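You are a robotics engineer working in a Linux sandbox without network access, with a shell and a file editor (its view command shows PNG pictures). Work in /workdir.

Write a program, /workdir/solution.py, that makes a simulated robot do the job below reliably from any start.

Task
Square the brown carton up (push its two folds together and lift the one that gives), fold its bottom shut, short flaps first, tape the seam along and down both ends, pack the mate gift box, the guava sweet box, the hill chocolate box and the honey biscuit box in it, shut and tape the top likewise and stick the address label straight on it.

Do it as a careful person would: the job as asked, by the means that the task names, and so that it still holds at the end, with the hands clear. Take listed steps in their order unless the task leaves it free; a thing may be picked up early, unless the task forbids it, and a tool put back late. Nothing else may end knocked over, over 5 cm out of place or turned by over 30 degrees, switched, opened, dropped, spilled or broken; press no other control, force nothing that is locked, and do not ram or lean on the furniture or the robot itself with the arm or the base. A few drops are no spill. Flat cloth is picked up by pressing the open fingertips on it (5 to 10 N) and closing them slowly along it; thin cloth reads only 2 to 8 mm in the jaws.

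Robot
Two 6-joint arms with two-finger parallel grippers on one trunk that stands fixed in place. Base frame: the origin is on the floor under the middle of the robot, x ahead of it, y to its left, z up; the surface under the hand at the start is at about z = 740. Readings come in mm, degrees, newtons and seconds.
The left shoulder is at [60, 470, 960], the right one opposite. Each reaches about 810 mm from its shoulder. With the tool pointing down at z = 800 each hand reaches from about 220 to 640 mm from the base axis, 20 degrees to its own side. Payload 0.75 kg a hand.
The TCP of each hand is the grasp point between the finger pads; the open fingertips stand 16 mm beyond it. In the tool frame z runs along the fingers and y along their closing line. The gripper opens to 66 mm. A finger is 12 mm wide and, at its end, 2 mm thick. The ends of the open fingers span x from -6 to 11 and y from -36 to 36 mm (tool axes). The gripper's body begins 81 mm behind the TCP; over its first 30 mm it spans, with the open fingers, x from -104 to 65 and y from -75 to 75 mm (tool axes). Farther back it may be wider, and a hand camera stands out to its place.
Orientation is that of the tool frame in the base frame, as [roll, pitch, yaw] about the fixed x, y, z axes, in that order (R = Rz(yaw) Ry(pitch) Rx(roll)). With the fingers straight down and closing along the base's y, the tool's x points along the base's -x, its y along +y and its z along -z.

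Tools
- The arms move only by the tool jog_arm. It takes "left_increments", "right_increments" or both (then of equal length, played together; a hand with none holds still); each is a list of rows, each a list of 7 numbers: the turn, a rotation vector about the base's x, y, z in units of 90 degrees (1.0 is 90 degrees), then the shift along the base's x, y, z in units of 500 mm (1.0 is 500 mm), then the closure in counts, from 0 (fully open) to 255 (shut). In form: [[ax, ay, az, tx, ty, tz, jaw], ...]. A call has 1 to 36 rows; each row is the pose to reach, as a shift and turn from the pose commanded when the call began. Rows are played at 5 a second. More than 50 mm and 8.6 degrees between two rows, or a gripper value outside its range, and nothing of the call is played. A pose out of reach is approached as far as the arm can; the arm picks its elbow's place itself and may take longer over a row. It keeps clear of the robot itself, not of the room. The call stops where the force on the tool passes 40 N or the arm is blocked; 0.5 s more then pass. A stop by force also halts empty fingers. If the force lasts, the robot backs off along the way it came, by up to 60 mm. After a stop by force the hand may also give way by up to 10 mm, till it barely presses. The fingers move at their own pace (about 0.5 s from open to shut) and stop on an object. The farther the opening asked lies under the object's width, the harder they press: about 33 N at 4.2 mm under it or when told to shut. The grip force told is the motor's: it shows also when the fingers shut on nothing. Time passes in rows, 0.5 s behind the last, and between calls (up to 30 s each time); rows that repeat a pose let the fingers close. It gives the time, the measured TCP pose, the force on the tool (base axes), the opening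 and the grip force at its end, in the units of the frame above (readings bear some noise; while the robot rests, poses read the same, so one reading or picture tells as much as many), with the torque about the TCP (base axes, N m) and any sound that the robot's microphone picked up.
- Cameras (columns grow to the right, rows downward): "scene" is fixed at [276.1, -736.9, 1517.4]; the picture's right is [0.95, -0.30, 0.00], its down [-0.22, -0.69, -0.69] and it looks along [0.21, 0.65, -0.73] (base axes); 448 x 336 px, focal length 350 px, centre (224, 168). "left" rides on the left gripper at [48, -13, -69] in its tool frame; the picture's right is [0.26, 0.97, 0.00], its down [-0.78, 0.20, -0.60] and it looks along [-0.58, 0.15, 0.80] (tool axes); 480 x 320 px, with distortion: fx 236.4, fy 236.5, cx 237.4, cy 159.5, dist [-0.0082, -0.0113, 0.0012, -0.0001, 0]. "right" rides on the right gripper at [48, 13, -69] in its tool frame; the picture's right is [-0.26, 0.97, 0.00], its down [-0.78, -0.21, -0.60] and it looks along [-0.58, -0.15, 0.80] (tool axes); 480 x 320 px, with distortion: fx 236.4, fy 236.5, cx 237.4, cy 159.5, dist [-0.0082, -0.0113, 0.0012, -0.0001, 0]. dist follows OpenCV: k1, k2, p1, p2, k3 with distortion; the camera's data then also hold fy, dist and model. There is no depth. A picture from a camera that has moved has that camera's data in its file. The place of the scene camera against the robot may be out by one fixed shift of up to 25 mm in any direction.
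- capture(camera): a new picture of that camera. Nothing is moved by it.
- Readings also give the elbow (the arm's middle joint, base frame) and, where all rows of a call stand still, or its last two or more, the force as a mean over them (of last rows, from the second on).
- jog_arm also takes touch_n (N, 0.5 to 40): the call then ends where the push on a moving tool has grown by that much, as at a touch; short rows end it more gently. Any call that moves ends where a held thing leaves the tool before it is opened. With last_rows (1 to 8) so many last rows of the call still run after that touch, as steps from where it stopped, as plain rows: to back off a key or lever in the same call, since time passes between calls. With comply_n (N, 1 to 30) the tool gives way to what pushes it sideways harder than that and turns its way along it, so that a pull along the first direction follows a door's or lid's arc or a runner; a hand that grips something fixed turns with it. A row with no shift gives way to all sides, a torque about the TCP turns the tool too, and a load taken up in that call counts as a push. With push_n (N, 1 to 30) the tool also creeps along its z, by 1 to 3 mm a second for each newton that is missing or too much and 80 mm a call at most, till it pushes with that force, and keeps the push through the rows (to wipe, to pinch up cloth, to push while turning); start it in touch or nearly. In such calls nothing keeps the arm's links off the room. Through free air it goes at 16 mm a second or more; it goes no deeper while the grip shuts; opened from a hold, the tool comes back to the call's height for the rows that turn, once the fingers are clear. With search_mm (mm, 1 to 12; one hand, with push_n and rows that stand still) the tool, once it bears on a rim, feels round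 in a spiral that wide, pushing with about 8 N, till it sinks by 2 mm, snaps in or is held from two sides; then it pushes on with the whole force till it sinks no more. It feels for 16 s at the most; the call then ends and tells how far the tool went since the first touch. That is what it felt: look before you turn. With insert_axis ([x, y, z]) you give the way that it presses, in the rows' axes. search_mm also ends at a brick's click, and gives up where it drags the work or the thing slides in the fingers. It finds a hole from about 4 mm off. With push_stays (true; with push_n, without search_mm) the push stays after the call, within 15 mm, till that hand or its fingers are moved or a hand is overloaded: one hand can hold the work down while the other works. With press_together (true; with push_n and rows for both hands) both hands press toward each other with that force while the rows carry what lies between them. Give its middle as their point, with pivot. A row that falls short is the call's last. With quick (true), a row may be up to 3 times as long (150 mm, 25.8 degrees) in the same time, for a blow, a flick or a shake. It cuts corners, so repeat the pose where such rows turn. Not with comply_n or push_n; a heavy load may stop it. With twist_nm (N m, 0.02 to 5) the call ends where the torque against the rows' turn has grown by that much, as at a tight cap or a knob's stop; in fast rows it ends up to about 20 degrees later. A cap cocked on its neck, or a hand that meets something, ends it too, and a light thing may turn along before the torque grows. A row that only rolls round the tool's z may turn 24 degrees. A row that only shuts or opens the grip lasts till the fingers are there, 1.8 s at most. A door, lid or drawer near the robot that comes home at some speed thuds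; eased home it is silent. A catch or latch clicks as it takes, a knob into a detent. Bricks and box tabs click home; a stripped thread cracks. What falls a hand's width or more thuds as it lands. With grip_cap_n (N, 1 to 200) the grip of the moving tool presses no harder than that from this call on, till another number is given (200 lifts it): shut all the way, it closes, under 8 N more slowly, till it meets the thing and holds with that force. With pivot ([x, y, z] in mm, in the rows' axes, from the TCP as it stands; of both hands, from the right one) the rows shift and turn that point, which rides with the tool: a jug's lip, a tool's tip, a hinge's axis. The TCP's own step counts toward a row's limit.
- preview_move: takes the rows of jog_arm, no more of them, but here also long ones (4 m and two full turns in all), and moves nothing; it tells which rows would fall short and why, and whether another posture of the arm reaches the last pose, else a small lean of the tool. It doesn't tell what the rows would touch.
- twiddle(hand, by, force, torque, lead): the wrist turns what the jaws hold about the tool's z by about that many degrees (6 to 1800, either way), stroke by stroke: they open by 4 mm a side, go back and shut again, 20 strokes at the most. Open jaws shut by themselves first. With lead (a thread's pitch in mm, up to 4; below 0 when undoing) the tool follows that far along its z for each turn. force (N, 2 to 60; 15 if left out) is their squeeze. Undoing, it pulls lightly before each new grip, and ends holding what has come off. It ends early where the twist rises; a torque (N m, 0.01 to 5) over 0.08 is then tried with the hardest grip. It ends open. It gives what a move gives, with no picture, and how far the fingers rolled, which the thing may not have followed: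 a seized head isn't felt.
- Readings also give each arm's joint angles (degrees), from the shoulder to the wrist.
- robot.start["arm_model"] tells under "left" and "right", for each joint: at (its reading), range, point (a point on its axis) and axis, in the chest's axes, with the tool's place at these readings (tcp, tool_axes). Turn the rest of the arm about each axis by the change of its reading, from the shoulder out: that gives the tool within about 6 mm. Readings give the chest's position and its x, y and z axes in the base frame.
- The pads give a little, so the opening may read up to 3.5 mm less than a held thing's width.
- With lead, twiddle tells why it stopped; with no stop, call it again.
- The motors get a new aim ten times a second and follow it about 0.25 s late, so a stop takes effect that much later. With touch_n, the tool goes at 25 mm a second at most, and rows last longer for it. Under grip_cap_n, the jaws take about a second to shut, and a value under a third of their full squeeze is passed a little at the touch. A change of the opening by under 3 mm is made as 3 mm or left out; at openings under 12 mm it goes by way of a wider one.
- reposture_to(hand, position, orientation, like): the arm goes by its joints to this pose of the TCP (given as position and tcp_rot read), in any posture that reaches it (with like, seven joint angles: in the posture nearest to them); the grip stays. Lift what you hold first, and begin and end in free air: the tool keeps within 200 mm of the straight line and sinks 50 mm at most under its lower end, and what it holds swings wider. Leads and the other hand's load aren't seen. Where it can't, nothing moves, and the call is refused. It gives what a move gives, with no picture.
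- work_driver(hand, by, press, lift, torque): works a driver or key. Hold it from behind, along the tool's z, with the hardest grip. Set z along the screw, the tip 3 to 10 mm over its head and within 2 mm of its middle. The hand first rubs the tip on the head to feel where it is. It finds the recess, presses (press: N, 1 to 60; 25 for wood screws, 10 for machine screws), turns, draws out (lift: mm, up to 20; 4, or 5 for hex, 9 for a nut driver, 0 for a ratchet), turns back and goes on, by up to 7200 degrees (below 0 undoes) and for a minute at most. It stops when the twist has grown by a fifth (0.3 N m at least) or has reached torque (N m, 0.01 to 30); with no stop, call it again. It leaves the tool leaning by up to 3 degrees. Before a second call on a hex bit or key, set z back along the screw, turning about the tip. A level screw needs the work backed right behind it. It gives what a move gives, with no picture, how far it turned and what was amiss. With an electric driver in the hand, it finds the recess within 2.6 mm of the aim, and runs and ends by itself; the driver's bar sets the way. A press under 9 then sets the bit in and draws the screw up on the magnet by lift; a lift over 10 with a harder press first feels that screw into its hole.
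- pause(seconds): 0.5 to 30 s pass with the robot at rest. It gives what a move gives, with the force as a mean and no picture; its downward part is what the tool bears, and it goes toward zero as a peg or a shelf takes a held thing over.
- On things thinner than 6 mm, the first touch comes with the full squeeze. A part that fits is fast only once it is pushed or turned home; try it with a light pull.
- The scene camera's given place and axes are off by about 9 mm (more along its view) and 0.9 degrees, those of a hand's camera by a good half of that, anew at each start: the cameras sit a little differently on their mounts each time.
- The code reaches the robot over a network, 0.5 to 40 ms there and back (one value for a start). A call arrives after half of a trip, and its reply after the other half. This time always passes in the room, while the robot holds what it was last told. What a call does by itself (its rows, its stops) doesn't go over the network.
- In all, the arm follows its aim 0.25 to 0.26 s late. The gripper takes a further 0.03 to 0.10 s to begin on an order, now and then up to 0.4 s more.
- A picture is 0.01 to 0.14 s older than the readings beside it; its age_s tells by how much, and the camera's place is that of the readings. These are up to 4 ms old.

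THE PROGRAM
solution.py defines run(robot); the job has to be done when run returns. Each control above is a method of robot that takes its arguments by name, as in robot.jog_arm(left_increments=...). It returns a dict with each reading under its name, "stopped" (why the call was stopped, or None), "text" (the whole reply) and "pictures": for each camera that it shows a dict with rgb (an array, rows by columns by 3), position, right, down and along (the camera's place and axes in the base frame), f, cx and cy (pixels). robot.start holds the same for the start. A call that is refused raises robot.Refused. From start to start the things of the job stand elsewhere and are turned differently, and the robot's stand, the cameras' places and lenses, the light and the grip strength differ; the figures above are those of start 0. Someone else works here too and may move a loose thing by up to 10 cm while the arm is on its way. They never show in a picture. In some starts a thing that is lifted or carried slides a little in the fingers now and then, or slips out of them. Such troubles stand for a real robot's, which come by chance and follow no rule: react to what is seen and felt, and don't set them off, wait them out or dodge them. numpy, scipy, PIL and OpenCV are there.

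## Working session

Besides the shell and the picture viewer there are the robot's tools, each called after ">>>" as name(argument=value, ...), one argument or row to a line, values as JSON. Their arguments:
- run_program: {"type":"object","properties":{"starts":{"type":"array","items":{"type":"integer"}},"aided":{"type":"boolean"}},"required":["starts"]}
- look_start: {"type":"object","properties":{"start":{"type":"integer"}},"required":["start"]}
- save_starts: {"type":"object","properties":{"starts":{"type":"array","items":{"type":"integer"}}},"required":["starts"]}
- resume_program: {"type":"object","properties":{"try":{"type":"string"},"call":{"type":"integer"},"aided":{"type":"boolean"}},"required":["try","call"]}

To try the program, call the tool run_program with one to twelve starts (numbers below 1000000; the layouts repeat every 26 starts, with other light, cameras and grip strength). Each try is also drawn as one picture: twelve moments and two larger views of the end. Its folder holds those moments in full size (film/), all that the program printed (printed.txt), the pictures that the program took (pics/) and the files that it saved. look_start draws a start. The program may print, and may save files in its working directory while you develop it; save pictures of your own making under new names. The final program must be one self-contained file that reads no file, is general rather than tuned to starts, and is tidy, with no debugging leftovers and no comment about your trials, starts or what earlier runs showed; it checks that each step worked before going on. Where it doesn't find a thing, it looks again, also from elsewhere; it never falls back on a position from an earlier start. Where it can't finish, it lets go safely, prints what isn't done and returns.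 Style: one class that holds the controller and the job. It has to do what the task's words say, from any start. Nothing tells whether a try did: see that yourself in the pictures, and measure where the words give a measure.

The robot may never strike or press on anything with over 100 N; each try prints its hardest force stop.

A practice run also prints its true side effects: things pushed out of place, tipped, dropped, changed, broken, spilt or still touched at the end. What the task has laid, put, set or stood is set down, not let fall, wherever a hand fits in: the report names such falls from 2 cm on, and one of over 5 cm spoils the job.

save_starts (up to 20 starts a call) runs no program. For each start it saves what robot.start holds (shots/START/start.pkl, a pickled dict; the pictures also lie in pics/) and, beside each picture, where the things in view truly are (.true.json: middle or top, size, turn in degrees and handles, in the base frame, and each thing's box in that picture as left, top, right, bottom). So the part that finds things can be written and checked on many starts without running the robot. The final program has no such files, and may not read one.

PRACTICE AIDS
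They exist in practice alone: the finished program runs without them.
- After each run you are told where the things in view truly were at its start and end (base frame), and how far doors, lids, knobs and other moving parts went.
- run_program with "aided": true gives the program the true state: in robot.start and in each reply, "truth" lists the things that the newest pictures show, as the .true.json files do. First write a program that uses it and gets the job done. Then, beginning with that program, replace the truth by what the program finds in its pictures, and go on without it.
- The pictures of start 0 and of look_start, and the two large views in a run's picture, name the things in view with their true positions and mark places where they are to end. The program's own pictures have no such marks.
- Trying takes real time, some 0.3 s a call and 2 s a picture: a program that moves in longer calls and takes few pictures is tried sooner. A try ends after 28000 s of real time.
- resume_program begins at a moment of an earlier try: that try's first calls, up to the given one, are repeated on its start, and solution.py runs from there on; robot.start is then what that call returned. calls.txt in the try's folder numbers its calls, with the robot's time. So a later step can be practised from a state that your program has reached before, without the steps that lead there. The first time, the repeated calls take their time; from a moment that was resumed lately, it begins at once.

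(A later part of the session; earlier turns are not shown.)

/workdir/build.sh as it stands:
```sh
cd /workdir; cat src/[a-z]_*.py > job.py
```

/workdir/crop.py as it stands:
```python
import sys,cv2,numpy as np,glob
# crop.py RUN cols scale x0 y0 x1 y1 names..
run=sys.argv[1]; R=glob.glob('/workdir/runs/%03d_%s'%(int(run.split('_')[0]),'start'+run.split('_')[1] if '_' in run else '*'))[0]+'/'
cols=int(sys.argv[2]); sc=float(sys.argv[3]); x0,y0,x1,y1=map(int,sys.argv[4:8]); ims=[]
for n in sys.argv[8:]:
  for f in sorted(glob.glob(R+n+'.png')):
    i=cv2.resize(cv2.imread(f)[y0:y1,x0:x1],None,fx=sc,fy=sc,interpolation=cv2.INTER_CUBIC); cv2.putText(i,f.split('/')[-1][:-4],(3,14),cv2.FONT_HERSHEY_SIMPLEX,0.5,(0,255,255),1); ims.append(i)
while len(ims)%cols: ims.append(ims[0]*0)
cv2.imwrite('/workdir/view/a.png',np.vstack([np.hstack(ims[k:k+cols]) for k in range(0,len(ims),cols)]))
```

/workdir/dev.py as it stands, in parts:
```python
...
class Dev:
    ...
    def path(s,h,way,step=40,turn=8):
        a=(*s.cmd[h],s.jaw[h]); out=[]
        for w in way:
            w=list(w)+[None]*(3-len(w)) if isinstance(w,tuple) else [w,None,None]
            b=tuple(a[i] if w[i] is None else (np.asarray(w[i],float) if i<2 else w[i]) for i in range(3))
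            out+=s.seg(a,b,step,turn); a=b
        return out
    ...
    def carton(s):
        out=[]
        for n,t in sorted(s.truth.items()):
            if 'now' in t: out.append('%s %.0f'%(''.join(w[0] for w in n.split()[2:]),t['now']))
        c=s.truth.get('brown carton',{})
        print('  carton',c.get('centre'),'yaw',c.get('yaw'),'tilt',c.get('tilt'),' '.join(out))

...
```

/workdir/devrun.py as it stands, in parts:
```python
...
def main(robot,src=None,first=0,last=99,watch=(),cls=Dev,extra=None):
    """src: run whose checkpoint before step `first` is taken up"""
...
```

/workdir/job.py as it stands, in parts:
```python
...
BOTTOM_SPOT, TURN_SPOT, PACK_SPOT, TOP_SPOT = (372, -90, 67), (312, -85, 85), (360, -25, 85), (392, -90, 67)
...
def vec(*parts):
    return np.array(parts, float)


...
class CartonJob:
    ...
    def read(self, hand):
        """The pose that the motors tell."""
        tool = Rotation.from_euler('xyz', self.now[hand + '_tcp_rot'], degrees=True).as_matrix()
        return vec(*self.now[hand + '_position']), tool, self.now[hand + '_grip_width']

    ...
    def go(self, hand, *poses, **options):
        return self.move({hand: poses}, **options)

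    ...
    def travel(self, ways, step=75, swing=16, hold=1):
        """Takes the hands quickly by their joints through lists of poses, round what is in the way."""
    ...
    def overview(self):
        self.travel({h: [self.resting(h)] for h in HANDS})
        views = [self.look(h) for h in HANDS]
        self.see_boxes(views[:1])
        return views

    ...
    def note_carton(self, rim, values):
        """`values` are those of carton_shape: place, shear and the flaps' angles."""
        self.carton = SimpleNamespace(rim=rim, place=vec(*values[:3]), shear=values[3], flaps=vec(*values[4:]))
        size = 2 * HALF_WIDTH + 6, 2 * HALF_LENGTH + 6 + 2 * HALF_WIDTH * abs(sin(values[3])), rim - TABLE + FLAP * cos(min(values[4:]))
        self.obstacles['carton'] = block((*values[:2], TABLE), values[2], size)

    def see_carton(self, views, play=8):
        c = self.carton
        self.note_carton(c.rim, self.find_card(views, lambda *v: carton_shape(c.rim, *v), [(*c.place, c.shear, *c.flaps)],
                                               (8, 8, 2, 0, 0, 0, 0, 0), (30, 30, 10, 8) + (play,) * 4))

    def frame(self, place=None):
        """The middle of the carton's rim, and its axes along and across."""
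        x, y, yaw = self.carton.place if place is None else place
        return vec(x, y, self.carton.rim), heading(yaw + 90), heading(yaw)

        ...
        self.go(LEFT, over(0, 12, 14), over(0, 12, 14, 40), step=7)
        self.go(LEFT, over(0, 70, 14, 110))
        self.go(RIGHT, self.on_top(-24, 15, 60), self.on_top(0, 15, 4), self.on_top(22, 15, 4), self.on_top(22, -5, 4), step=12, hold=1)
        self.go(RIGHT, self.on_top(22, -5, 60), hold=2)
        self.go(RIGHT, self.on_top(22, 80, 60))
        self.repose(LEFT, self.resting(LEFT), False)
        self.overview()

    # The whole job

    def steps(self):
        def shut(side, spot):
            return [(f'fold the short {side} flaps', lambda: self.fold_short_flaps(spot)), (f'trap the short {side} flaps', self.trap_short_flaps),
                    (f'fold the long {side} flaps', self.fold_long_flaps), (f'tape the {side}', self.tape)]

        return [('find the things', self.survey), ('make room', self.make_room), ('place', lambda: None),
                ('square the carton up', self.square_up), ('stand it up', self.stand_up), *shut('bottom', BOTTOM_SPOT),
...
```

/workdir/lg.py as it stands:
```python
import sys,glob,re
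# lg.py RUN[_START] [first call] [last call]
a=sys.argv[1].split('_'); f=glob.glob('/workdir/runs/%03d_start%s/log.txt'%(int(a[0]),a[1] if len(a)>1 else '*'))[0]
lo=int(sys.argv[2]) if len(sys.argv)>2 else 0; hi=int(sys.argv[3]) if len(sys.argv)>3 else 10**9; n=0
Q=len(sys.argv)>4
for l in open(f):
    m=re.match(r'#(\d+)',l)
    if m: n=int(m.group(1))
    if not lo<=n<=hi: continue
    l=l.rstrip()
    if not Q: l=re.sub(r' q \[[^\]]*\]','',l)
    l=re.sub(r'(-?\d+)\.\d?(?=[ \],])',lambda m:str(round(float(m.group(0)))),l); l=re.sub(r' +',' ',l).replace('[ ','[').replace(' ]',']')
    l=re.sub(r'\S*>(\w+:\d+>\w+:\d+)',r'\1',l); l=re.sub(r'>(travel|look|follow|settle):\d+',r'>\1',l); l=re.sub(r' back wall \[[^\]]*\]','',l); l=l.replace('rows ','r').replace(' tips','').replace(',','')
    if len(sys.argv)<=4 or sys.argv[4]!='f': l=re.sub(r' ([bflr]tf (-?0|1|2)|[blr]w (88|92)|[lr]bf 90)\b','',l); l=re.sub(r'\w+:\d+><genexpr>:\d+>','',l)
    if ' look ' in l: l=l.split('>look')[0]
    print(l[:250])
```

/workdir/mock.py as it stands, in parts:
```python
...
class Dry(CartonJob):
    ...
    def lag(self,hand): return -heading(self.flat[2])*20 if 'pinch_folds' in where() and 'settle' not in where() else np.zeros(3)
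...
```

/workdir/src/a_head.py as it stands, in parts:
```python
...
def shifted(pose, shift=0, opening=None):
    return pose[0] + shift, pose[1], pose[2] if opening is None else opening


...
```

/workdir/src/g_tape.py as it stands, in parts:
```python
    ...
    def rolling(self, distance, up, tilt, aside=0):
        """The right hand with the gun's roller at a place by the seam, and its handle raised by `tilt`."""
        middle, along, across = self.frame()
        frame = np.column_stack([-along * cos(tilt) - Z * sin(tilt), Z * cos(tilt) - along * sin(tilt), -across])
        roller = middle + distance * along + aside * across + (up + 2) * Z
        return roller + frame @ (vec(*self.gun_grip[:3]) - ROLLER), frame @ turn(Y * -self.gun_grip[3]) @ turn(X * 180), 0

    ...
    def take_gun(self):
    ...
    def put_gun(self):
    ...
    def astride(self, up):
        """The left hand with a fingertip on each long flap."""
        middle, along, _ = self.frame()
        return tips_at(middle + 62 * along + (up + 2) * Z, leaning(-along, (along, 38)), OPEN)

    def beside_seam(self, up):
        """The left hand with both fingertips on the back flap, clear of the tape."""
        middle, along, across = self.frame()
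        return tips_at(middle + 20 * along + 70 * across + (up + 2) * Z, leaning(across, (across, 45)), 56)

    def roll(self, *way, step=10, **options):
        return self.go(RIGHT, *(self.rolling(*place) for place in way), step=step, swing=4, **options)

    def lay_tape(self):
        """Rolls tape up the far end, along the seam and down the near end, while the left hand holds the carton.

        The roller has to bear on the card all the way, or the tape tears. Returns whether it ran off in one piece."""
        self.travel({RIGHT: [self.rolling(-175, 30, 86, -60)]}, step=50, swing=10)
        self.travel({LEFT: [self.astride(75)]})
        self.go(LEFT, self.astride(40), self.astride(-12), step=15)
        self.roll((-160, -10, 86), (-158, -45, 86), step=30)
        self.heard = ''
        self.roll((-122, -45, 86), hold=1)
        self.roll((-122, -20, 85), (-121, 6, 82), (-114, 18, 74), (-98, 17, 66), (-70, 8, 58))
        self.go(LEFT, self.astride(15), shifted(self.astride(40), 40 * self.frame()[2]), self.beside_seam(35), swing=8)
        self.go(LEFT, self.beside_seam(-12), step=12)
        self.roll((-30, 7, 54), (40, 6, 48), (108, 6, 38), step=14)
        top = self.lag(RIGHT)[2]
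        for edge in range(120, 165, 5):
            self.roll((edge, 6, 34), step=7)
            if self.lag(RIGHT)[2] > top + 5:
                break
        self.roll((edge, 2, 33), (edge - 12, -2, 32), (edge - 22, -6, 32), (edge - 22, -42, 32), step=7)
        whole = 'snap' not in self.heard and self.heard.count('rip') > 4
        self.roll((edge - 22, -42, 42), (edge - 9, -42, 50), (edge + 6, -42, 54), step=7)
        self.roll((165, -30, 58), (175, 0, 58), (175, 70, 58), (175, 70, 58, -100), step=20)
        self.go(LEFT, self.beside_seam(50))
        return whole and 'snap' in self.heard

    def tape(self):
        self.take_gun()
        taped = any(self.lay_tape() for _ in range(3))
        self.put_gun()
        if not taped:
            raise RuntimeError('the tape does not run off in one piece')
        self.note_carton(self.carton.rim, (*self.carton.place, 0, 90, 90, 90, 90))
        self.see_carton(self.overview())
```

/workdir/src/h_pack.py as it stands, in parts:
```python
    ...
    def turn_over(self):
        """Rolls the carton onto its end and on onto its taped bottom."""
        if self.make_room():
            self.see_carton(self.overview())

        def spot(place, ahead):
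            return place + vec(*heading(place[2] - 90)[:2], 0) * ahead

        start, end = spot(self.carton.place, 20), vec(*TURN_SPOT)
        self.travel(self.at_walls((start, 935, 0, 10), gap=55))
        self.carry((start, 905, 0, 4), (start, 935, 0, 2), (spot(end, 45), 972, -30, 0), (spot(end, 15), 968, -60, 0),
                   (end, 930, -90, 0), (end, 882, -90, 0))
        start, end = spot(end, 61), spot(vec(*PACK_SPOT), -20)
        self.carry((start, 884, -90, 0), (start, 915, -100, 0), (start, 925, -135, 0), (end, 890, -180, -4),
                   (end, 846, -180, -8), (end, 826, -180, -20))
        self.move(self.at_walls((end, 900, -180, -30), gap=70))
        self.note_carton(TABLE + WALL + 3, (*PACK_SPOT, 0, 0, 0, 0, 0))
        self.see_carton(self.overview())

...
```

```bash
cd /workdir; python3 lg.py 087 123 200 | cut -c1-260; python3 crop.py 087 3 3 130 20 300 190 p135 p176 p207 p209 p211 p213
```

```text
#124 t163 take_gun:1238>travel r16 | r [408 -630 895] lag [0 -1 1] F [2 0 1] w 66.0
 T front [409 -12 876] 155 90 bbf 45 fbf 46 lbf 89 rbf 89
#125 look right take_gun:1239
 fit take_gun:1239>seek_gun:766 [451 -600 12] -> [443 -606 10] sd [0 0 0] agree 0.86
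#126 t164 take_gun:1242 r4 | r [403 -629 798] lag [1 0 0] F [1 0 2] w 56.0
 T front [409 -12 876] 155 90 bbf 45 fbf 46 lbf 89 rbf 89
#127 t165 take_gun:1244 r3 | r [402 -630 755] lag [2 1 1] F [-2 2 4] w 56.0
 T front [409 -12 876] 155 90 bbf 45 fbf 46 lbf 89 rbf 89
#128 t166 take_gun:1246 r1 | r [402 -631 755] lag [1 2 1] F [-3 2 4] w 21.7
 T front [409 -12 876] 155 90 bbf 45 fbf 46 lbf 89 rbf 89
#129 t168 take_gun:1247 r6 | r [398 -630 819] lag [5 0 7] F [1 0 -10] w 21.7
 T front [409 -12 876] 155 90 bbf 45 fbf 46 lbf 89 rbf 89
#130 t170 take_gun:1252 r5 | r [400 -628 918] lag [4 -1 8] F [1 0 -9] w 21.7
 T front [409 -12 876] 155 90 bbf 45 fbf 46 lbf 89 rbf 89 roller [-421 -399 -57] tilt 22 skew [-15 54] read [-422 -398 -51] 19
#131 t176 travel:479 r26 | r [528 -215 1135] lag [-1 1 10] F [-9 -3 -10] w 21.7
 T front [409 -12 876] 155 90 bbf 45 fbf 46 lbf 89 rbf 89 roller [-174 -60 18] tilt 87 skew [0 0] read [-173 -63 20] 87
#132 t177 roll:1277 r5 | r [535 -153 1050] lag [1 1 11] F [9 4 -1] w 21.7
 T front [409 -12 876] 155 90 bbf 45 fbf 46 lbf 89 rbf 89 roller [-155 -1 -68] tilt 87 skew [0 0] read [-154 -4 -66] 87
#133 t179 roll:1277 r8 | r [478 -143 1047] lag [-1 2 13] F [9 4 -3] w 21.7
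 T front [375 1 876] 155 90 bbf 45 fbf 46 lbf 89 rbf 89 roller [-135 -14 -70] tilt 87 skew [0 0] read [-136 -18 -68] 86
#134 t180 roll:1277 r4 | r [509 -142 1061] lag [2 2 10] F [-8 -4 -7] w 21.7
 T front [375 1 876] 155 90 bbf 45 fbf 46 lbf 89 rbf 89 roller [-163 0 -57] tilt 87 skew [0 0] read [-163 -3 -55] 87
 P135 front [375 1 876] 155 90 bbf 45 fbf 46 lbf 89 rbf 89 roller [-163 0 -57] tilt 87 skew [0 0] read [-163 -3 -55] 87
place [336 -76 65]
#136 t184 travel:479 r13 | l [279 -50 1002] lag [0 0 2] F [-2 8 -1] w 65.7
 T front [375 1 876] 155 90 bbf 45 fbf 46 lbf 89 rbf 89 roller [-164 1 -57] tilt 87 skew [0 0] read [-163 -2 -55] 87
#137 t186 r7 | l [278 -56 933] lag [2 6 -16] F [-2 0 13] w 64.9
 T front [375 1 876] 155 90 bbf 89 fbf 90 roller [-163 2 -57] tilt 87 skew [0 0] read [-163 -2 -55] 87
TEST far 86 -108 40.48356352692582
#138 t186 roll:1277 r1 | r [500 -140 1054] lag [-1 1 13] F [8 5 -1] w 21.7
 T front [375 1 876] 155 90 bbf 89 fbf 90 roller [-154 -2 -63] tilt 87 skew [0 0] read [-153 -6 -61] 87
#139 t188 roll:1277 r7 | r [471 -133 1056] lag [-13 13 11] F [12 3 -2] w 21.7
 T front [375 1 876] 155 90 bbf 89 fbf 90 roller [-136 -7 -62] tilt 83 skew [1 0] read [-130 -11 -60] 85
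#140 t189 roll:1277 r3 | r [470 -134 1073] lag [-12 14 15] F [6 -2 -8] w 22 ['heard: rip']
 T front [375 1 876] 155 90 bbf 89 fbf 90 roller [-136 -10 -46] tilt 83 skew [1 1] read [-129 -13 -43] 85
#141 t190 roll:1277 r3 | r [470 -133 1096] lag [-12 13 12] F [-1 -6 -8] w 21.8
 T front [375 1 876] 155 90 bbf 89 fbf 90 roller [-135 -8 -22] tilt 83 skew [1 0] read [-129 -12 -20] 85
#142 t192 roll:1277 r5 | r [503 -141 1112] lag [-1 0 15] F [1 0 -7] w 21.7
 T front [375 1 876] 155 90 bbf 89 fbf 90 roller [-185 -1 -7] tilt 78 skew [0 1] read [-181 -5 -5] 79
TEST far 97 -120 24.573073983293398
#143 t193 roll:1277 r5 | r [533 -156 1048] lag [-1 2 12] F [-10 -4 -7] w 22 ['heard: snap']
 T front [375 1 876] 155 90 bbf 89 fbf 90 roller [-160 -1 -63] tilt 96 skew [0 0] read [-156 -6 -60] 97
#144 t195 roll:1277 r6 | r [508 -149 1048] lag [-8 9 13] F [13 3 -2] w 21.7
 T front [375 1 876] 155 90 bbf 89 fbf 90 roller [-136 -3 -65] tilt 96 skew [1 0] read [-133 -8 -61] 96
#145 t196 roll:1277 r3 | r [508 -149 1068] lag [-8 9 13] F [-1 -3 -7] w 21.7
 T front [375 1 876] 155 90 bbf 89 fbf 90 roller [-134 -6 -43] tilt 96 skew [1 1] read [-132 -9 -41] 96
#146 t198 roll:1277 r3 | r [507 -149 1090] lag [-7 9 10] F [-6 -6 -9] w 21.7
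 T front [375 1 876] 155 90 bbf 89 fbf 90 roller [-135 -5 -22] tilt 95 skew [1 0] read [-132 -9 -19] 96
#147 t199 roll:1277 r5 | r [536 -157 1116] lag [0 0 8] F [-3 -1 -8] w 21.7
 T front [375 1 876] 155 90 bbf 89 fbf 90 roller [-188 1 -1] tilt 88 skew [0 0] read [-184 -4 2] 89
TEST far 107 -120 10.60928884750291
#148 t200 roll:1277 r5 | r [559 -171 1038] lag [0 3 10] F [-11 -3 -8] w 21.7
 T front [375 0 876] 155 90 bbf 89 fbf 90 roller [-159 -4 -62] tilt 106 skew [0 1] read [-156 -7 -58] 107
#149 t202 roll:1277 r6 | r [536 -162 1036] lag [-8 10 12] F [15 3 -2] w 21.7
 T front [375 0 876] 155 90 bbf 89 fbf 90 roller [-135 -2 -64] tilt 106 skew [1 0] read [-132 -6 -61] 107
#150 t204 roll:1277 r3 | r [535 -162 1054] lag [-7 10 14] F [-6 -4 -8] w 21.7
 T front [375 0 876] 155 90 bbf 89 fbf 90 roller [-135 -4 -47] tilt 106 skew [1 0] read [-132 -8 -43] 106
#151 t205 roll:1277 r3 | r [535 -163 1078] lag [-7 10 10] F [-8 -5 -9] w 21.7
 T front [375 0 876] 155 90 bbf 89 fbf 90 roller [-135 -5 -23] tilt 106 skew [1 0] read [-132 -7 -19] 106
#152 t206 roll:1277 r5 | r [566 -171 1105] lag [-1 1 11] F [-2 -1 -5] w 21.7
 T front [375 0 876] 155 90 bbf 89 fbf 90 roller [-188 -1 -4] tilt 99 skew [0 1] read [-184 -4 0] 100
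#153 t207 roll:1277 r3 | r [560 -170 1034] lag [-1 2 14] F [10 4 -2] w 21.7
 T front [375 0 876] 155 90 bbf 89 fbf 90 roller [-159 -1 -66] tilt 106 skew [0 0] read [-155 -6 -62] 107
#154 t209 roll:1277 r6 | r [535 -162 1036] lag [-8 10 12] F [14 3 -2] w 21.7
 T front [375 0 876] 155 90 bbf 89 fbf 90 roller [-136 -5 -66] tilt 105 skew [1 0] read [-132 -7 -61] 106
#155 t210 roll:1277 r5 | r [534 -162 1066] lag [-7 10 10] F [-8 -6 -7] w 21.7
 T front [375 0 876] 155 90 bbf 89 fbf 90 roller [-135 -5 -35] tilt 106 skew [1 0] read [-132 -8 -31] 106
#156 t212 roll:1277 r4 | r [526 -157 1093] lag [-9 9 15] F [4 -2 -8] w 21.7
 T front [375 0 876] 155 90 bbf 89 fbf 90 roller [-134 -3 -13] tilt 102 skew [1 0] read [-132 -8 -9] 103
#157 t213 roll:1277 r5 | r [490 -138 1121] lag [-10 8 10] F [13 3 2] w 22 ['heard: rip']
 T front [375 0 876] 155 90 bbf 89 fbf 90 roller [-130 -2 5] tilt 91 skew [1 0] read [-127 -6 8] 92
#158 t215 roll:1277 r7 | r [427 -105 1131] lag [-3 1 3] F [6 5 4] w 21.8
 T front [375 1 876] 155 90 bbf 90 fbf 90 roller [-106 2 12] tilt 76 skew [0 0] read [-102 -2 14] 78
#159 t218 roll:1277 r9 | r [354 -71 1120] lag [-2 0 -3] F [4 5 6] w 22 ['heard: rip rip']
 T front [375 1 876] 155 90 bbf 90 fbf 90 roller [-77 5 11] tilt 60 skew [-1 -1] read [-75 2 12] 61
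#160 t222 r18 | l [349 -2 961] lag [-2 -2 3] F [0 0 2] w 55.6
 T front [376 2 876] 155 90 bbf 90 fbf 90 roller [-78 5 11] tilt 60 skew [-1 -1] read [-74 1 12] 61
#161 t223 r4 | l [349 -10 936] lag [-2 5 -18] F [2 -2 16] w 55.6
 T front [375 0 876] 155 90 bbf 90 fbf 90 roller [-79 6 11] tilt 60 skew [-1 -1] read [-75 2 12] 61
#162 t226 roll:1277 r12 | r [218 -7 1097] lag [-3 0 -2] F [2 -6 0] w 22 ['heard: rip rip']
 T front [375 0 876] 155 90 bbf 90 fbf 90 roller [30 6 12] tilt 45 skew [-1 0] read [33 3 11] 47
#163 t228 roll:1277 r7 | r [131 34 1077] lag [-1 0 -2] F [3 -7 0] w 22 ['heard: rip rip']
 T front [375 0 876] 155 90 bbf 90 fbf 90 roller [101 5 12] tilt 35 skew [-1 0] read [104 1 10] 37
#164 t229 roll:1277 r4 | r [114 42 1068] lag [-4 0 -1] F [3 -7 1] w 21.7
 T front [375 0 876] 155 90 bbf 90 fbf 90 roller [110 6 12] tilt 31 skew [-1 0] read [114 1 10] 33
#165 t230 roll:1277 r2 | r [96 46 1063] lag [4 0 4] F [0 -5 -4] w 21.8
 T front [375 0 876] 155 90 bbf 90 fbf 90 roller [132 0 2] tilt 33 skew [-1 0] read [135 -2 2] 34
#166 t231 roll:1277 r1 | r [95 47 1050] lag [4 0 9] F [-1 0 -1] w 21.7
 T front [375 0 876] 155 90 bbf 90 fbf 90 roller [137 -1 -13] tilt 34 skew [-1 1] read [136 -4 -10] 34
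#167 t232 roll:1277 r2 | r [96 45 1041] lag [11 -1 12] F [-7 12 -4] w 21.8
 T front [375 0 876] 155 90 bbf 90 fbf 90 roller [136 0 -25] tilt 35 skew [-1 0] read [132 -4 -18] 33
#168 t233 roll:1277 r2 | r [98 42 1037] lag [18 -2 12] F [-8 11 -4] w 22 ['heard: rip']
 T front [375 0 876] 155 90 bbf 90 fbf 90 roller [136 -1 -30] tilt 36 skew [-2 0] read [130 -3 -22] 34
#169 t234 roll:1277 r3 | r [99 41 1022] lag [17 -1 9] F [-4 2 0] w 22 ['heard: rip']
 T front [375 0 876] 155 90 bbf 90 fbf 90 roller [136 -2 -48] tilt 37 skew [-2 0] read [129 -3 -38] 34
#170 t235 roll:1277 r3 | r [99 41 1004] lag [17 -2 9] F [-4 1 -1] w 22.0
 T front [375 0 876] 155 90 bbf 90 fbf 90 roller [137 0 -66] tilt 37 skew [-2 0] read [129 -2 -56] 34
#171 t236 roll:1277 r5 | r [123 32 1023] lag [15 -3 12] F [-7 11 -5] w 22 ['heard: snap']
 T front [375 0 876] 155 90 bbf 90 fbf 90 roller [137 1 -67] tilt 47 skew [-2 0] read [126 -4 -57] 43
#172 t238 roll:1277 r3 | r [139 27 1040] lag [7 -1 10] F [-4 8 -4] w 22.1
 T front [375 0 876] 155 90 bbf 90 fbf 90 roller [141 0 -62] tilt 54 skew [-1 0] read [130 -4 -53] 50
#173 t238 roll:1277 r2 | r [141 27 1043] lag [2 0 13] F [-1 1 -8] w 22.1
 T front [375 0 876] 155 90 bbf 90 fbf 90 roller [148 0 -62] tilt 57 skew [-1 0] read [138 -5 -55] 54
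#174 t239 roll:1277 r2 | r [126 34 1062] lag [2 0 11] F [1 -5 -8] w 22.1
 T front [375 0 876] 155 90 bbf 90 fbf 90 roller [178 0 -49] tilt 62 skew [0 0] read [167 -5 -41] 58
#175 t241 roll:1277 r4 | r [94 48 1102] lag [4 0 10] F [3 -10 -8] w 22.1
 T front [375 0 876] 155 90 bbf 90 fbf 90 roller [190 -1 1] tilt 54 skew [0 0] read [181 -4 9] 51
 P176 front [375 0 876] 155 90 bbf 90 fbf 90 roller [190 -1 1] tilt 54 skew [0 0] read [181 -4 9] 51
TEST near 36
#177 t242 roll:1277 r4 | r [75 56 1046] lag [2 1 10] F [2 -2 -2] w 22.1
 T front [375 0 876] 155 90 bbf 90 fbf 90 roller [172 0 -30] tilt 40 skew [-1 0] read [164 -5 -20] 37
#178 t244 roll:1277 r7 | r [109 39 1044] lag [12 -2 12] F [-6 11 -4] w 22.1
 T front [375 0 876] 155 90 bbf 90 fbf 90 roller [137 1 -34] tilt 41 skew [-2 0] read [128 -4 -24] 37
#179 t245 roll:1277 r3 | r [109 38 1027] lag [12 -1 9] F [-4 4 -1] w 22.1
 T front [375 0 876] 155 90 bbf 90 fbf 90 roller [136 1 -51] tilt 41 skew [-2 0] read [128 -4 -41] 38
#180 t246 roll:1277 r3 | r [110 38 1007] lag [11 -1 10] F [-4 2 0] w 22 ['heard: rip']
 T front [375 0 876] 155 90 bbf 90 fbf 90 roller [137 -1 -72] tilt 42 skew [-1 0] read [127 -4 -61] 38
#181 t247 roll:1277 r3 | r [84 52 1007] lag [2 1 10] F [3 -9 -5] w 22.1
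 T front [375 0 876] 155 90 bbf 90 fbf 90 roller [162 0 -69] tilt 40 skew [-1 0] read [153 -4 -59] 36
#182 t249 roll:1277 r4 | r [81 56 1062] lag [2 -1 13] F [-1 2 -8] w 22.1
 T front [375 0 876] 155 90 bbf 90 fbf 90 roller [191 0 -31] tilt 49 skew [0 0] read [182 -4 -23] 46
TEST near 27
#183 t250 roll:1277 r5 | r [57 65 1025] lag [2 1 10] F [4 -9 -5] w 22.1
 T front [375 0 876] 155 90 bbf 90 fbf 90 roller [171 1 -32] tilt 31 skew [-1 0] read [164 -4 -20] 28
#184 t252 roll:1277 r7 | r [90 47 1023] lag [14 -1 12] F [-8 12 -4] w 22 ['heard: rip']
 T front [375 0 876] 155 90 bbf 90 fbf 90 roller [135 3 -34] tilt 32 skew [-2 0] read [129 -3 -24] 29
#185 t253 roll:1277 r3 | r [90 46 1005] lag [13 0 9] F [-4 1 -1] w 22 ['heard: rip']
 T front [375 0 876] 155 90 bbf 90 fbf 90 roller [137 4 -54] tilt 33 skew [-3 -1] read [128 -2 -42] 29
#186 t254 roll:1277 r2 | r [90 46 986] lag [13 0 8] F [-5 3 0] w 22.1
 T front [375 0 876] 155 90 bbf 90 fbf 90 roller [136 2 -73] tilt 33 skew [-2 0] read [128 -2 -61] 29
#187 t255 roll:1277 r3 | r [67 60 986] lag [2 1 9] F [3 -9 -4] w 22.1
 T front [375 0 876] 155 90 bbf 90 fbf 90 roller [160 1 -71] tilt 31 skew [-1 0] read [152 -4 -58] 28
#188 t257 roll:1277 r4 | r [60 65 1045] lag [2 -1 12] F [0 2 -8] w 22.1
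 T front [375 0 876] 155 90 bbf 90 fbf 90 roller [192 3 -33] tilt 41 skew [-1 0] read [183 -3 -22] 37
#189 t259 roll:1277 r11 | r [73 -51 1164] lag [4 -2 10] F [-2 9 -1] w 22 ['heard: snap']
 T front [375 0 876] 155 90 bbf 90 fbf 90 roller [191 -99 53] tilt 62 skew [-1 0] read [179 -104 60] 58
#190 t260 r3 | l [348 -2 974] lag [-1 -2 4] F [1 -1 -3] w 55.6
 T front [375 0 876] 155 90 bbf 90 fbf 90 roller [189 -100 54] tilt 62 skew [0 0] read [179 -104 61] 58
#191 t268 put_gun:1258>travel r34 | r [400 -627 918] lag [4 -2 8] F [-1 2 -1] w 21.8
 T front [375 0 876] 155 90 bbf 90 fbf 90 roller [-460 -398 -57] tilt 21 skew [-15 54] read [-457 -393 -52] 20
#192 t269 put_gun:1259 r4 | r [400 -628 826] lag [3 -2 4] F [1 0 -1] w 21.8
 T front [375 0 876] 155 90 bbf 90 fbf 90 roller [-462 -398 -145] tilt 21 skew [-14 55] read [-458 -394 -141] 19
#193 t271 put_gun:1260 r8 | r [402 -630 755] lag [2 0 1] F [-4 3 7] w 21.7
 T front [375 0 876] 155 90 bbf 90 fbf 90 roller [-467 -392 -160] tilt -0 skew [0 57] read [-462 -396 -210] 18
#194 t272 put_gun:1261 r1 | r [403 -631 755] lag [0 1 1] F [-3 3 3] w 55.6
 T front [375 0 876] 155 90 bbf 90 fbf 90 roller [-468 -391 -160] tilt -0 skew [0 57] read [-463 -396 -210] 18
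#195 t274 put_gun:1263 r5 | r [402 -630 864] lag [1 1 2] F [1 0 -4] w 55.6
 T front [375 0 876] 155 90 bbf 90 fbf 90
#196 t278 overview:928>travel r15 | l [328 190 1114] lag [-2 -2 4] F [5 -4 1] w 66 | r [328 -334 1110] lag [-1 0 2] F [1 -1 -4] w 65.7
 T front [375 0 876] 155 90 bbf 90 fbf 90
#197 look left overview:929
#198 look right overview:929
 fit see_boxes:734>seek_box:720 [615 210 740 0] -> [621 214 740 1] sd [2 1 2 1] agree 0.95
 fit see_boxes:734>seek_box:720 [497 196 740 91] -> [497 199 740 91] sd [1 0 1 1] agree 1.00
 fit see_boxes:734>seek_box:720 [375 255 740 120] -> [375 255 740 120] sd [20 20 2 10] agree 0.00
 fit see_boxes:734>seek_box:720 [300 165 740 90] -> [300 165 740 90] sd [20 20 2 10] agree 0.00
 fit see_carton:1132>find_card:942 [320 -76 69 0 90 90 90 90] -> [337 -74 63 0 90 90 88 90] sd [1 1 1 1 8 8 3 3] agree 0.79
== step 9 turn it over: call 198 sim 278 wall 414
#199 t281 turn_over:1346>travel r12 | l [419 48 932] lag [2 0 3] F [-6 2 2] w 66 | r [288 -213 931] lag [2 0 3] F [1 0 2] w 65.7
 T front [375 0 876] 155 90 bbf 90 fbf 90
#200 t282 turn_over:1347>carry:1329 r3 | l [401 12 900] lag [2 0 4] F [-7 5 3] w 66 | r [306 -178 903] lag [1 0 2] F [-2 -2 3] w 65.7
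 P201 front [375 0 876] 155 90 bbf 90 fbf 90
```

View /workdir/view/a.png

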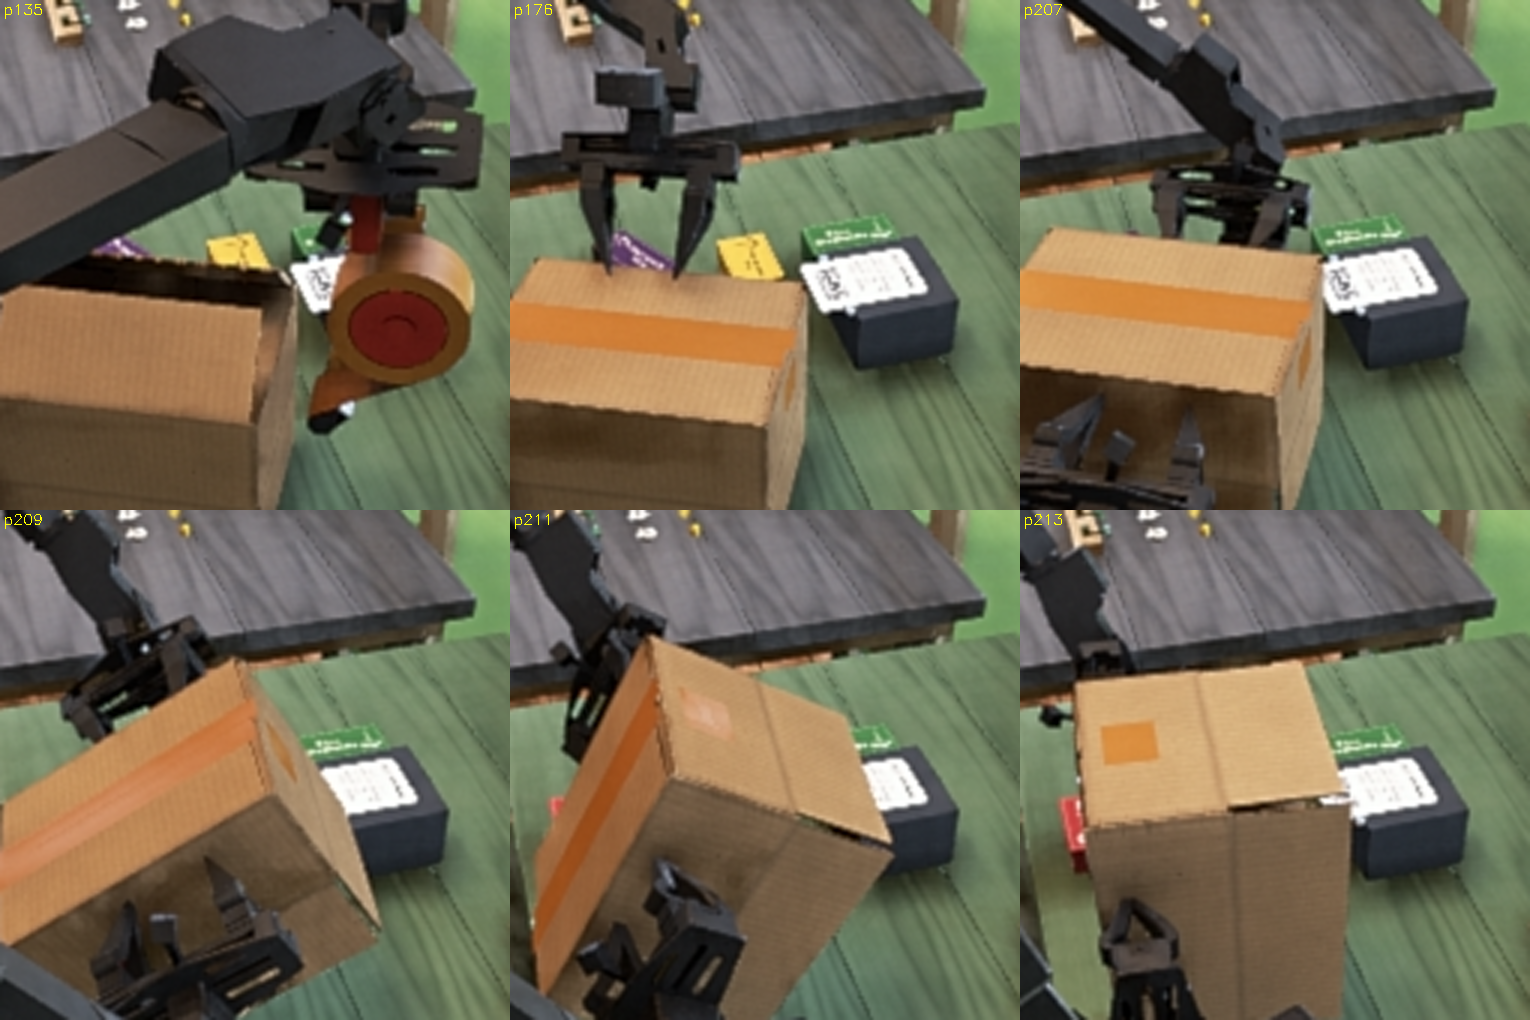

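```bash
cd /workdir; python3 - <<'E'
import re
p='src/g_tape.py'; s=open(p).read()
a=s.index('    def roll(self'); b=s.index('    # The whole job') if '    # The whole job' in s else len(s)
new='''    def roll(self, *way, step=10, **options):
        """Takes the gun through places as `rolling` has them; returns the sounds that it made."""
        self.heard = ''
        self.go(RIGHT, *(self.rolling(*place) for place in way), step=step, swing=4, **options)
        return self.heard

    def lay_tape(self, press):
        """Rolls tape up the far end, along the seam and down the near end, while the left hand holds the carton.

        The tape only takes where the roller bears on the card, so it is aimed `press` into the walls.
        Returns whether the tape was heard to run off all the way and then to be cut."""
        far = press - 136
        self.travel({RIGHT: [self.rolling(-175, 30, 86, -60)]}, step=50, swing=10)
        self.travel({LEFT: [self.astride(75)]})
        self.go(LEFT, self.astride(40), self.astride(-14), step=15)
        self.roll((-160, -10, 86), (-158, -48, 86), step=30)
        self.roll((far, -48, 86, 6), hold=1)
        sounds = [self.roll((far, -24, 85, 6), (far - 4, 0, 84, 6), step=8)]
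        if 'rip' in sounds[0]:
            sounds.append(self.roll((-112, 15, 76, 3), (-98, 16, 66), (-70, 8, 58)))
            self.go(LEFT, self.astride(15), shifted(self.astride(40), 40 * self.frame()[2]), self.beside_seam(35), swing=8)
            self.go(LEFT, self.beside_seam(-14), step=12)
            sounds[1] += self.roll((-30, 7, 54), (40, 6, 48), (108, 6, 38), step=14)
            top = self.lag(RIGHT)[2]
            for edge in range(120, 165, 5):
                sounds[1] += self.roll((edge, 6, 34), step=7)
                if self.lag(RIGHT)[2] > top + 5:
                    break
            near = edge + 4 - press
            sounds[1] += self.roll((edge - 3, 3, 33), (near + 8, 0, 32), (near, -4, 32), step=7)
            sounds.append(self.roll((near, -42, 32), step=8))
            cut = self.roll((near, -42, 42), (near + 14, -42, 50), (edge + 6, -42, 54), step=7)
            cut += self.roll((165, -30, 58), (175, 0, 58), (175, 70, 58), (175, 70, 58, -100), step=20)
        else:
            cut = self.roll((-160, 0, 86), (-175, 30, 86, -60), step=25)
        self.go(LEFT, shifted(self.goal[LEFT], 65 * Z))
        return all('rip' in sound and 'snap' not in sound for sound in sounds) and 'snap' in cut

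    def tape(self):
        self.take_gun()
        taped = any(self.lay_tape(press) for press in (34, 42, 48))
        self.put_gun()
        if not taped:
            raise RuntimeError('the tape does not run off in one piece')
        self.note_carton(self.carton.rim, (*self.carton.place, 0, 90, 90, 90, 90))
        self.see_carton(self.overview())
'''
s=s[:a]+new
open(p,'w').write(s)
p='src/h_pack.py'; s=open(p).read()
s=s.replace("start, end = spot(end, 61), spot(vec(*PACK_SPOT), -20)","start, end = spot(end, 54), spot(vec(*PACK_SPOT), -14)")
open(p,'w').write(s)
E
sh build.sh; python3 lg.py 087 199 240 | cut -c1-220; cat mock.py | head -80
```

```text
#199 t281 turn_over:1346>travel r12 | l [419 48 932] lag [2 0 3] F [-6 2 2] w 66 | r [288 -213 931] lag [2 0 3] F [1 0 2] w 65.7
 T front [375 0 876] 155 90 bbf 90 fbf 90
#200 t282 turn_over:1347>carry:1329 r3 | l [401 12 900] lag [2 0 4] F [-7 5 3] w 66 | r [306 -178 903] lag [1 0 2] F [-2 -2 3] w 65.7
 P201 front [375 0 876] 155 90 bbf 90 fbf 90
#202 t283 turn_over:1347>carry:1330 r3 | l [395 -1 902] lag [-8 -7 4] F [-4 7 3] w 66 | r [314 -164 903] lag [1 2 3] F [-5 -7 3] w 65.7
 P203 front [381 2 876] 154 90 bbf 90 fbf 90
#204 t285 turn_over:1347>carry:1332 r4 | l [397 -2 903] lag [-51 -34 4] F [2 20 2] w 66 | r [315 -164 904] lag [0 9 8] F [-10 -18 -4] w 65.7
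 P205 front [383 2 877] 153 90 bbf 90 fbf 90
#206 t286 turn_over:1347>carry:1332 r2 | l [397 -1 931] lag [-51 -35 5] F [15 9 -6] w 66 | r [315 -163 933] lag [-1 8 9] F [-4 -10 -8] w 65.7
 P207 front [383 3 905] 153 90 bbf 90 fbf 90
#208 t287 turn_over:1347>carry:1332 r6 | l [367 3 968] lag [-34 -24 7] F [7 10 -5] w 66 | r [350 -178 969] lag [-15 15 4] F [-5 -14 1] w 65.7
 P209 front [368 -1 938] 175 90 bbf 90 fbf 90
#210 t289 turn_over:1347>carry:1332 r5 | l [336 4 966] lag [-29 -19 5] F [8 10 -4] w 66 | r [321 -176 967] lag [-14 13 3] F [4 -14 -5] w 65.7
 P211 front [352 -1 940] 175 90 bbf 90 fbf 90
#212 t290 turn_over:1347>carry:1332 r5 | l [321 5 929] lag [-27 -18 6] F [3 15 2] w 66 | r [306 -175 930] lag [-12 12 2] F [1 -16 2] w 65.7
 P213 front [349 -1 913] -91 90 bbf 90 fbf 90
#214 t292 turn_over:1347>carry:1332 r4 | l [320 6 885] lag [-26 -19 4] F [-3 24 6] w 66 | r [305 -174 885] lag [-11 12 0] F [-4 -19 10] w 64.6
 P215 front [348 0 869] -91 90 bbf 90 fbf 90
#216 t293 turn_over:1347>carry:1335 r4 | l [320 22 878] lag [1 -1 4] F [4 -3 -5] w 66 | r [302 -190 879] lag [0 0 3] F [1 1 3] w 65.7
 P217 front [337 -1 863] -93 88 bbf 90 fbf 90
#218 t294 turn_over:1350>carry:1329 r3 | l [381 18 881] lag [1 -2 3] F [-4 3 3] w 66 | r [363 -197 881] lag [0 1 3] F [-3 0 4] w 65.7
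 P219 front [337 -1 863] -93 88 bbf 90 fbf 90
#220 t295 turn_over:1350>carry:1330 r2 | l [380 0 883] lag [-5 -5 2] F [-4 7 3] w 66 | r [363 -182 881] lag [-1 5 3] F [-5 -7 5] w 65.4
 P221 front [341 -2 865] -97 88 bbf 90 fbf 90
#222 t296 turn_over:1350>carry:1332 r3 | l [383 0 886] lag [-35 -25 4] F [3 17 -3] w 66 | r [364 -180 881] lag [-13 18 5] F [-3 -18 -1] w 65.7
 P223 front [344 -1 868] -94 89 bbf 90 fbf 90
#224 t298 turn_over:1350>carry:1332 r3 | l [382 0 916] lag [-34 -25 4] F [8 10 -4] w 66 | r [363 -180 910] lag [-12 18 6] F [4 -14 -6] w 65.7
 P225 front [346 -1 891] -9 89 bbf 90 fbf 90
#226 t299 turn_over:1350>carry:1332 r5 | l [379 0 926] lag [-31 -25 4] F [6 14 -3] w 66 | r [364 -180 918] lag [-14 18 9] F [4 -15 -8] w 65.7
 P227 front [364 -2 884] -6 90 bbf 90 fbf 90
#228 t301 turn_over:1350>carry:1332 r7 | l [343 64 887] lag [-19 -17 8] F [5 12 -5] w 66 | r [336 -117 887] lag [-17 19 8] F [-3 -19 2] w 65.5
 P229 front [364 57 845] -6 89 bbf 90 fbf 90
#230 t302 turn_over:1350>carry:1332 r3 | l [342 65 844] lag [-17 -19 8] F [-4 20 4] w 66 | r [337 -116 845] lag [-17 18 8] F [-4 -19 3] w 65.5
 P231 front [364 58 802] -6 89 bbf 90 fbf 90
#232 t304 turn_over:1350>carry:1332 r2 | l [348 67 828] lag [-22 -21 7] F [0 16 -4] w 66 | r [334 -114 826] lag [-12 17 9] F [-3 -15 -6] w 65.7
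 P233 front [367 61 792] -5 90 bbf 90 fbf 90
#234 t305 turn_over:1350>carry:1335 r4 | l [348 86 823] lag [1 -2 3] F [2 -2 -5] w 66 | r [330 -131 825] lag [1 0 1] F [3 1 -2] w 65.7
 P235 front [367 60 792] -5 90 bbf 90 fbf 90
#236 t306 turn_over:1352 r4 | l [354 142 896] lag [0 -2 4] F [4 -3 -4] w 66 | r [326 -186 896] lag [0 0 4] F [4 2 -5] w 65.7
 T front [367 60 792] -5 90 bbf 90 fbf 90
#237 t308 overview:928>travel r6 | l [327 191 1114] lag [0 -2 3] F [1 0 -4] w 66 | r [328 -335 1110] lag [-1 0 2] F [2 0 -4] w 65.7
 T front [367 60 792] -5 90 fbf 90
#238 look left overview:929
#239 look right overview:929
 fit see_boxes:734>seek_box:720 [615 210 740 0] -> [621 214 740 2] sd [2 1 2 1] agree 1.00
 fit see_boxes:734>seek_box:720 [497 196 740 91] -> [497 200 740 91] sd [1 0 1 1] agree 1.00
 fit see_boxes:734>seek_box:720 [375 255 740 120] -> [375 255 740 120] sd [20 20 2 10] agree 0.00
 fit see_boxes:734>seek_box:720 [300 165 740 90] -> [300 165 740 90] sd [20 20 2 10] agree 0.00
 fit see_carton:1132>find_card:942 [344 -25 89 0 0 0 0 0] -> [361 -23 84 3 -10 0 0 1] sd [1 1 0 1 2 1 2 1] agree 0.57
 fit see_carton:1132>find_card:942 [360 -25 85 0 0 0 0 0] -> [362 -23 84 3 -10 0 0 1] sd [1 1 1 1 2 1 2 1] agree 0.57
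== end: call 239 sim 308 wall 547 {'jog_arm': 525 'capture': 20}
"""kinematic dry run of job.py: python3 mock.py START..."""
import sys,pickle,json,traceback,time
sys.path.insert(0,'/workdir')
from job import *
import job
np.set_printoptions(precision=0,suppress=True,linewidth=200)
def where(): return '>'.join('%s:%d'%(f.name,f.lineno) for f in traceback.extract_stack() if f.filename.endswith('job.py') and f.name not in('go','move','grip','send','run','<lambda>','<genexpr>'))[-70:]
def truth(s):
    T={}
    for k in (s,):
        for c in ['scene','left','right']:
            for t in json.load(open(f'/workdir/shots/{k}/pics/000_{c}.true.json'))['things']: T[t['name']]=t
    return T
from scipy.spatial import cKDTree
def _box(x,y,d): return np.array(list(itertools.product(*[np.linspace(a,b,2+int((b-a)/9)) for a,b in (x,y,d)])))
_fix=np.vstack([_box((-22,22),(-78,78),(90,121)),_box((-125,-22),(-25,25),(109,156)),_box((42,65),(-22,22),(83,110)),_box((-30,30),(-30,30),(121,240))])
def dense(pose):
    F=[(x*(6+.4*min(d,57)),sd*(pose[2]/2+y*(2+.5*min(d,57))),d) for d in range(0,80,8) for x in (-1,0,1) for y in (0,1) for sd in (-1,1)]
    return (np.vstack([F,_fix])*(1,1,-1)+Z*16)@pose[1].T+pose[0]
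def hands(a,b):
    A,B=dense(a),dense(b); d,i=cKDTree(A).query(B); k=d.argmin(); return d[k]-20,'left part',(A[i[k]]-a[0])@a[1],'right part',(B[k]-b[0])@b[1],'left at',a[0]
class Rob:
    class Refused(Exception): pass
    def __init__(s,n):
        s.start=pickle.load(open(f'/workdir/shots/{n}/start.pkl','rb')); s.r={k:v for k,v in s.start.items() if k!='pictures'}; s.t=0; s.calls=0; s.pics=0; s.j=None; s.seen=set()
        s.cmd={h:(vec(*s.r[h+'_position'])+Z*8,np.diag([-1.,1,-1]),66) for h in HANDS}
    def warn(s,kind,*a):
        w=where()
        if '_gun:' in w and kind in('right gun','right table'): return
        if (w,kind) not in s.seen: s.seen.add((w,kind)); print('  ',w,kind,*a)
    def put(s,h,pose,q):
        p=nudged(h,pose,q,sag(q)); s.cmd[h]=pose
        s.r[h+'_position']=p[0]; s.r[h+'_tcp_rot']=Rotation.from_matrix(p[1]).as_euler('xyz',degrees=True); s.r[h+'_grip_width']=pose[2]; s.r[h+'_joint angles']=np.insert(q,2,0)
    def out(s): s.calls+=1; return dict(s.r,stopped=None,text='heard: snap',time_s=s.t)
    def jog_arm(s,**kw):
        c0=dict(s.cmd); hs=[h for h in HANDS if h+'_increments' in kw]; n=len(kw[hs[0]+'_increments']); worst={}
        for k in range(n):
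            for h in hs:
                w=np.array(kw[h+'_increments'][k]); pose=(c0[h][0]+w[3:6]*500,turn(w[:3]*90)@c0[h][1],66*(1-w[6]/255)); f=3 if kw.get('quick') else 1
                assert steps(s.cmd[h],pose,50*f,8.6*f)<=1,'row too long'
                q0=np.delete(s.r[h+'_joint angles'],2); fl=min((False,True),key=lambda f:np.abs(inverse(h,pose,f)-q0).sum()); q=inverse(h,pose,fl)
                def note(kind,v,*a):
                    if v<0 and v<worst.get(kind,(0,))[0]: worst[kind]=(round(v),)+a
                note(h+' reach',leeway(h,pose,fl)-1.5,pose[0],q); note(h+' jump',60-np.abs(q-q0).max(),q0,q)
                s.put(h,pose,q); P=s.j.body(h,pose)
                for name,b in s.j.obstacles.items():
                    if name=='table': note(h+' table',clearance(P[8:],[b])+6,pose[0])
                    elif 'take_box' in where() and 'box' in name: pass
                    elif name!='carton' or kw.get('quick'): note(h+' '+name,clearance(P,[b])+(0 if name!='carton' else 6),pose[0])
            if norm(s.cmd[LEFT][0]-s.cmd[RIGHT][0])<400: note('hands',*hands(s.cmd[LEFT],s.cmd[RIGHT]))
        for k,v in worst.items(): s.warn(k,*v)
        s.t+=n*.2+.5; return s.out()
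    def reposture_to(s,hand,position,orientation,like):
        pose=(vec(*position),Rotation.from_euler('xyz',orientation,degrees=True).as_matrix(),s.cmd[hand][2]); q=np.delete(like,2)
        if leeway(hand,pose,q[4]<0)<2: s.warn('repost reach',q)
        s.put(hand,pose,q); s.t+=4; return s.out()
    def pause(s,seconds): s.t+=seconds; return s.out()
class Dry(CartonJob):
    def look(self,hand): self.robot.pics+=1; return SimpleNamespace(hand=hand)
    def holds(self,*a): return True
    def lag(self,hand): return -heading(self.flat[2])*20 if 'pinch_folds' in where() and 'settle' not in where() else np.zeros(3)
    def tips(self,hand,side=0):
        p=super().tips(hand,side)
        if 'turn_over' in where(): p=p-SIDE[hand]*Y*50
        if 'raise_fold' in where() and hand==RIGHT: p=p+heading(self.flat[2])*18
        if 'pinch_folds' in where(): p[2]=max(p[2],TABLE); p=p+heading(self.flat[2])*18*(hand==RIGHT and p[2]>744)
        return p
    def cover(self,views,shape,guess,strides): return vec(*guess)
    def fit(self,views,model,guess,spread,*a,**k): return vec(*guess),np.zeros(len(guess)),1
    def seek_box(self,name,views,*a): return self.boxes.get(name)
    def lay_tape(self): super().lay_tape(); return True
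    def seek_gun(self,*a): return True
    def seek_label(self,*a): return True
    def study(self,views):
        T=self.T
        if 'brown carton' in T: c=T['brown carton']; self.flat=vec(*(vec(*c['centre'])-122*heading(c['yaw']))[:2],c['yaw'])
        else: c=T['brown carton back wall']; self.flat=vec(*(vec(*c['centre'])-292*heading(-90))[:2],-90)
        for n,(col,size) in BOXES.items():
            t=T.get(n,dict(centre=(400,290,0),yaw=0)); self.note_box(n,SimpleNamespace(foot=vec(*t['centre'][:2],TABLE),yaw=t['yaw'],size=size))
        t=T['address label']; self.label=vec(*t['centre'][:2],t['yaw']+90)
```

```bash
cd /workdir; sed -i 's/(end, 846, -180, -8), (end, 826, -180, -20))/(end, 840, -180, -8), (end, 821, -180, -20))/' src/h_pack.py; sed -i 's/def lay_tape(self): super().lay_tape(); return True/def lay_tape(self,p): super().lay_tape(p); return True/; s/text=.heard: snap./text="heard: rip"/' mock.py; sh build.sh; python3 mock.py 0; cat > solution.py <<'E'
import sys; sys.path.insert(0,'/workdir')
from devrun import *
def run(robot): main(robot,src=84,first=8,watch=('turn_over:\\d+$','short_flaps','long_flaps','_label:\\d+$','lay_tape:\\d+$'))
E
```

```text
start 0
    [(270, 315, 75, True), (326, 167, 131, True), (375, 255, 120, True), (497, 194, -89, True)]
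    flat [381. -15. -90.] 2
   trap_short_flaps:1198 hands 0 left part [ -4.  78. -74.] right part [ -22.   78. -105.] left at [285. -66. 941.]
   trap_short_flaps:1203 hands 0 left part [16. 14. -8.] right part [-28.  63. -40.] left at [306. -44. 904.]
   tape:1316>lay_tape:1296 hands 0 left part [  22.   78. -105.] right part [-6.  2. 16.] left at [370. -20. 904.]
   t 433 calls 236 pics 44 findthi 8+1; makeroo 20+0; placepla 0+0; squareup 35+2; standup 19+0; foldfla 14+0; trapfla 13+0; foldfla 12+0; tapebot 72+1; turnove 29+1; packbox 66+1; foldfla 13+0; trapfla 13+0; foldfla 12+0; tapetop 71+1; stickon 36+0
```

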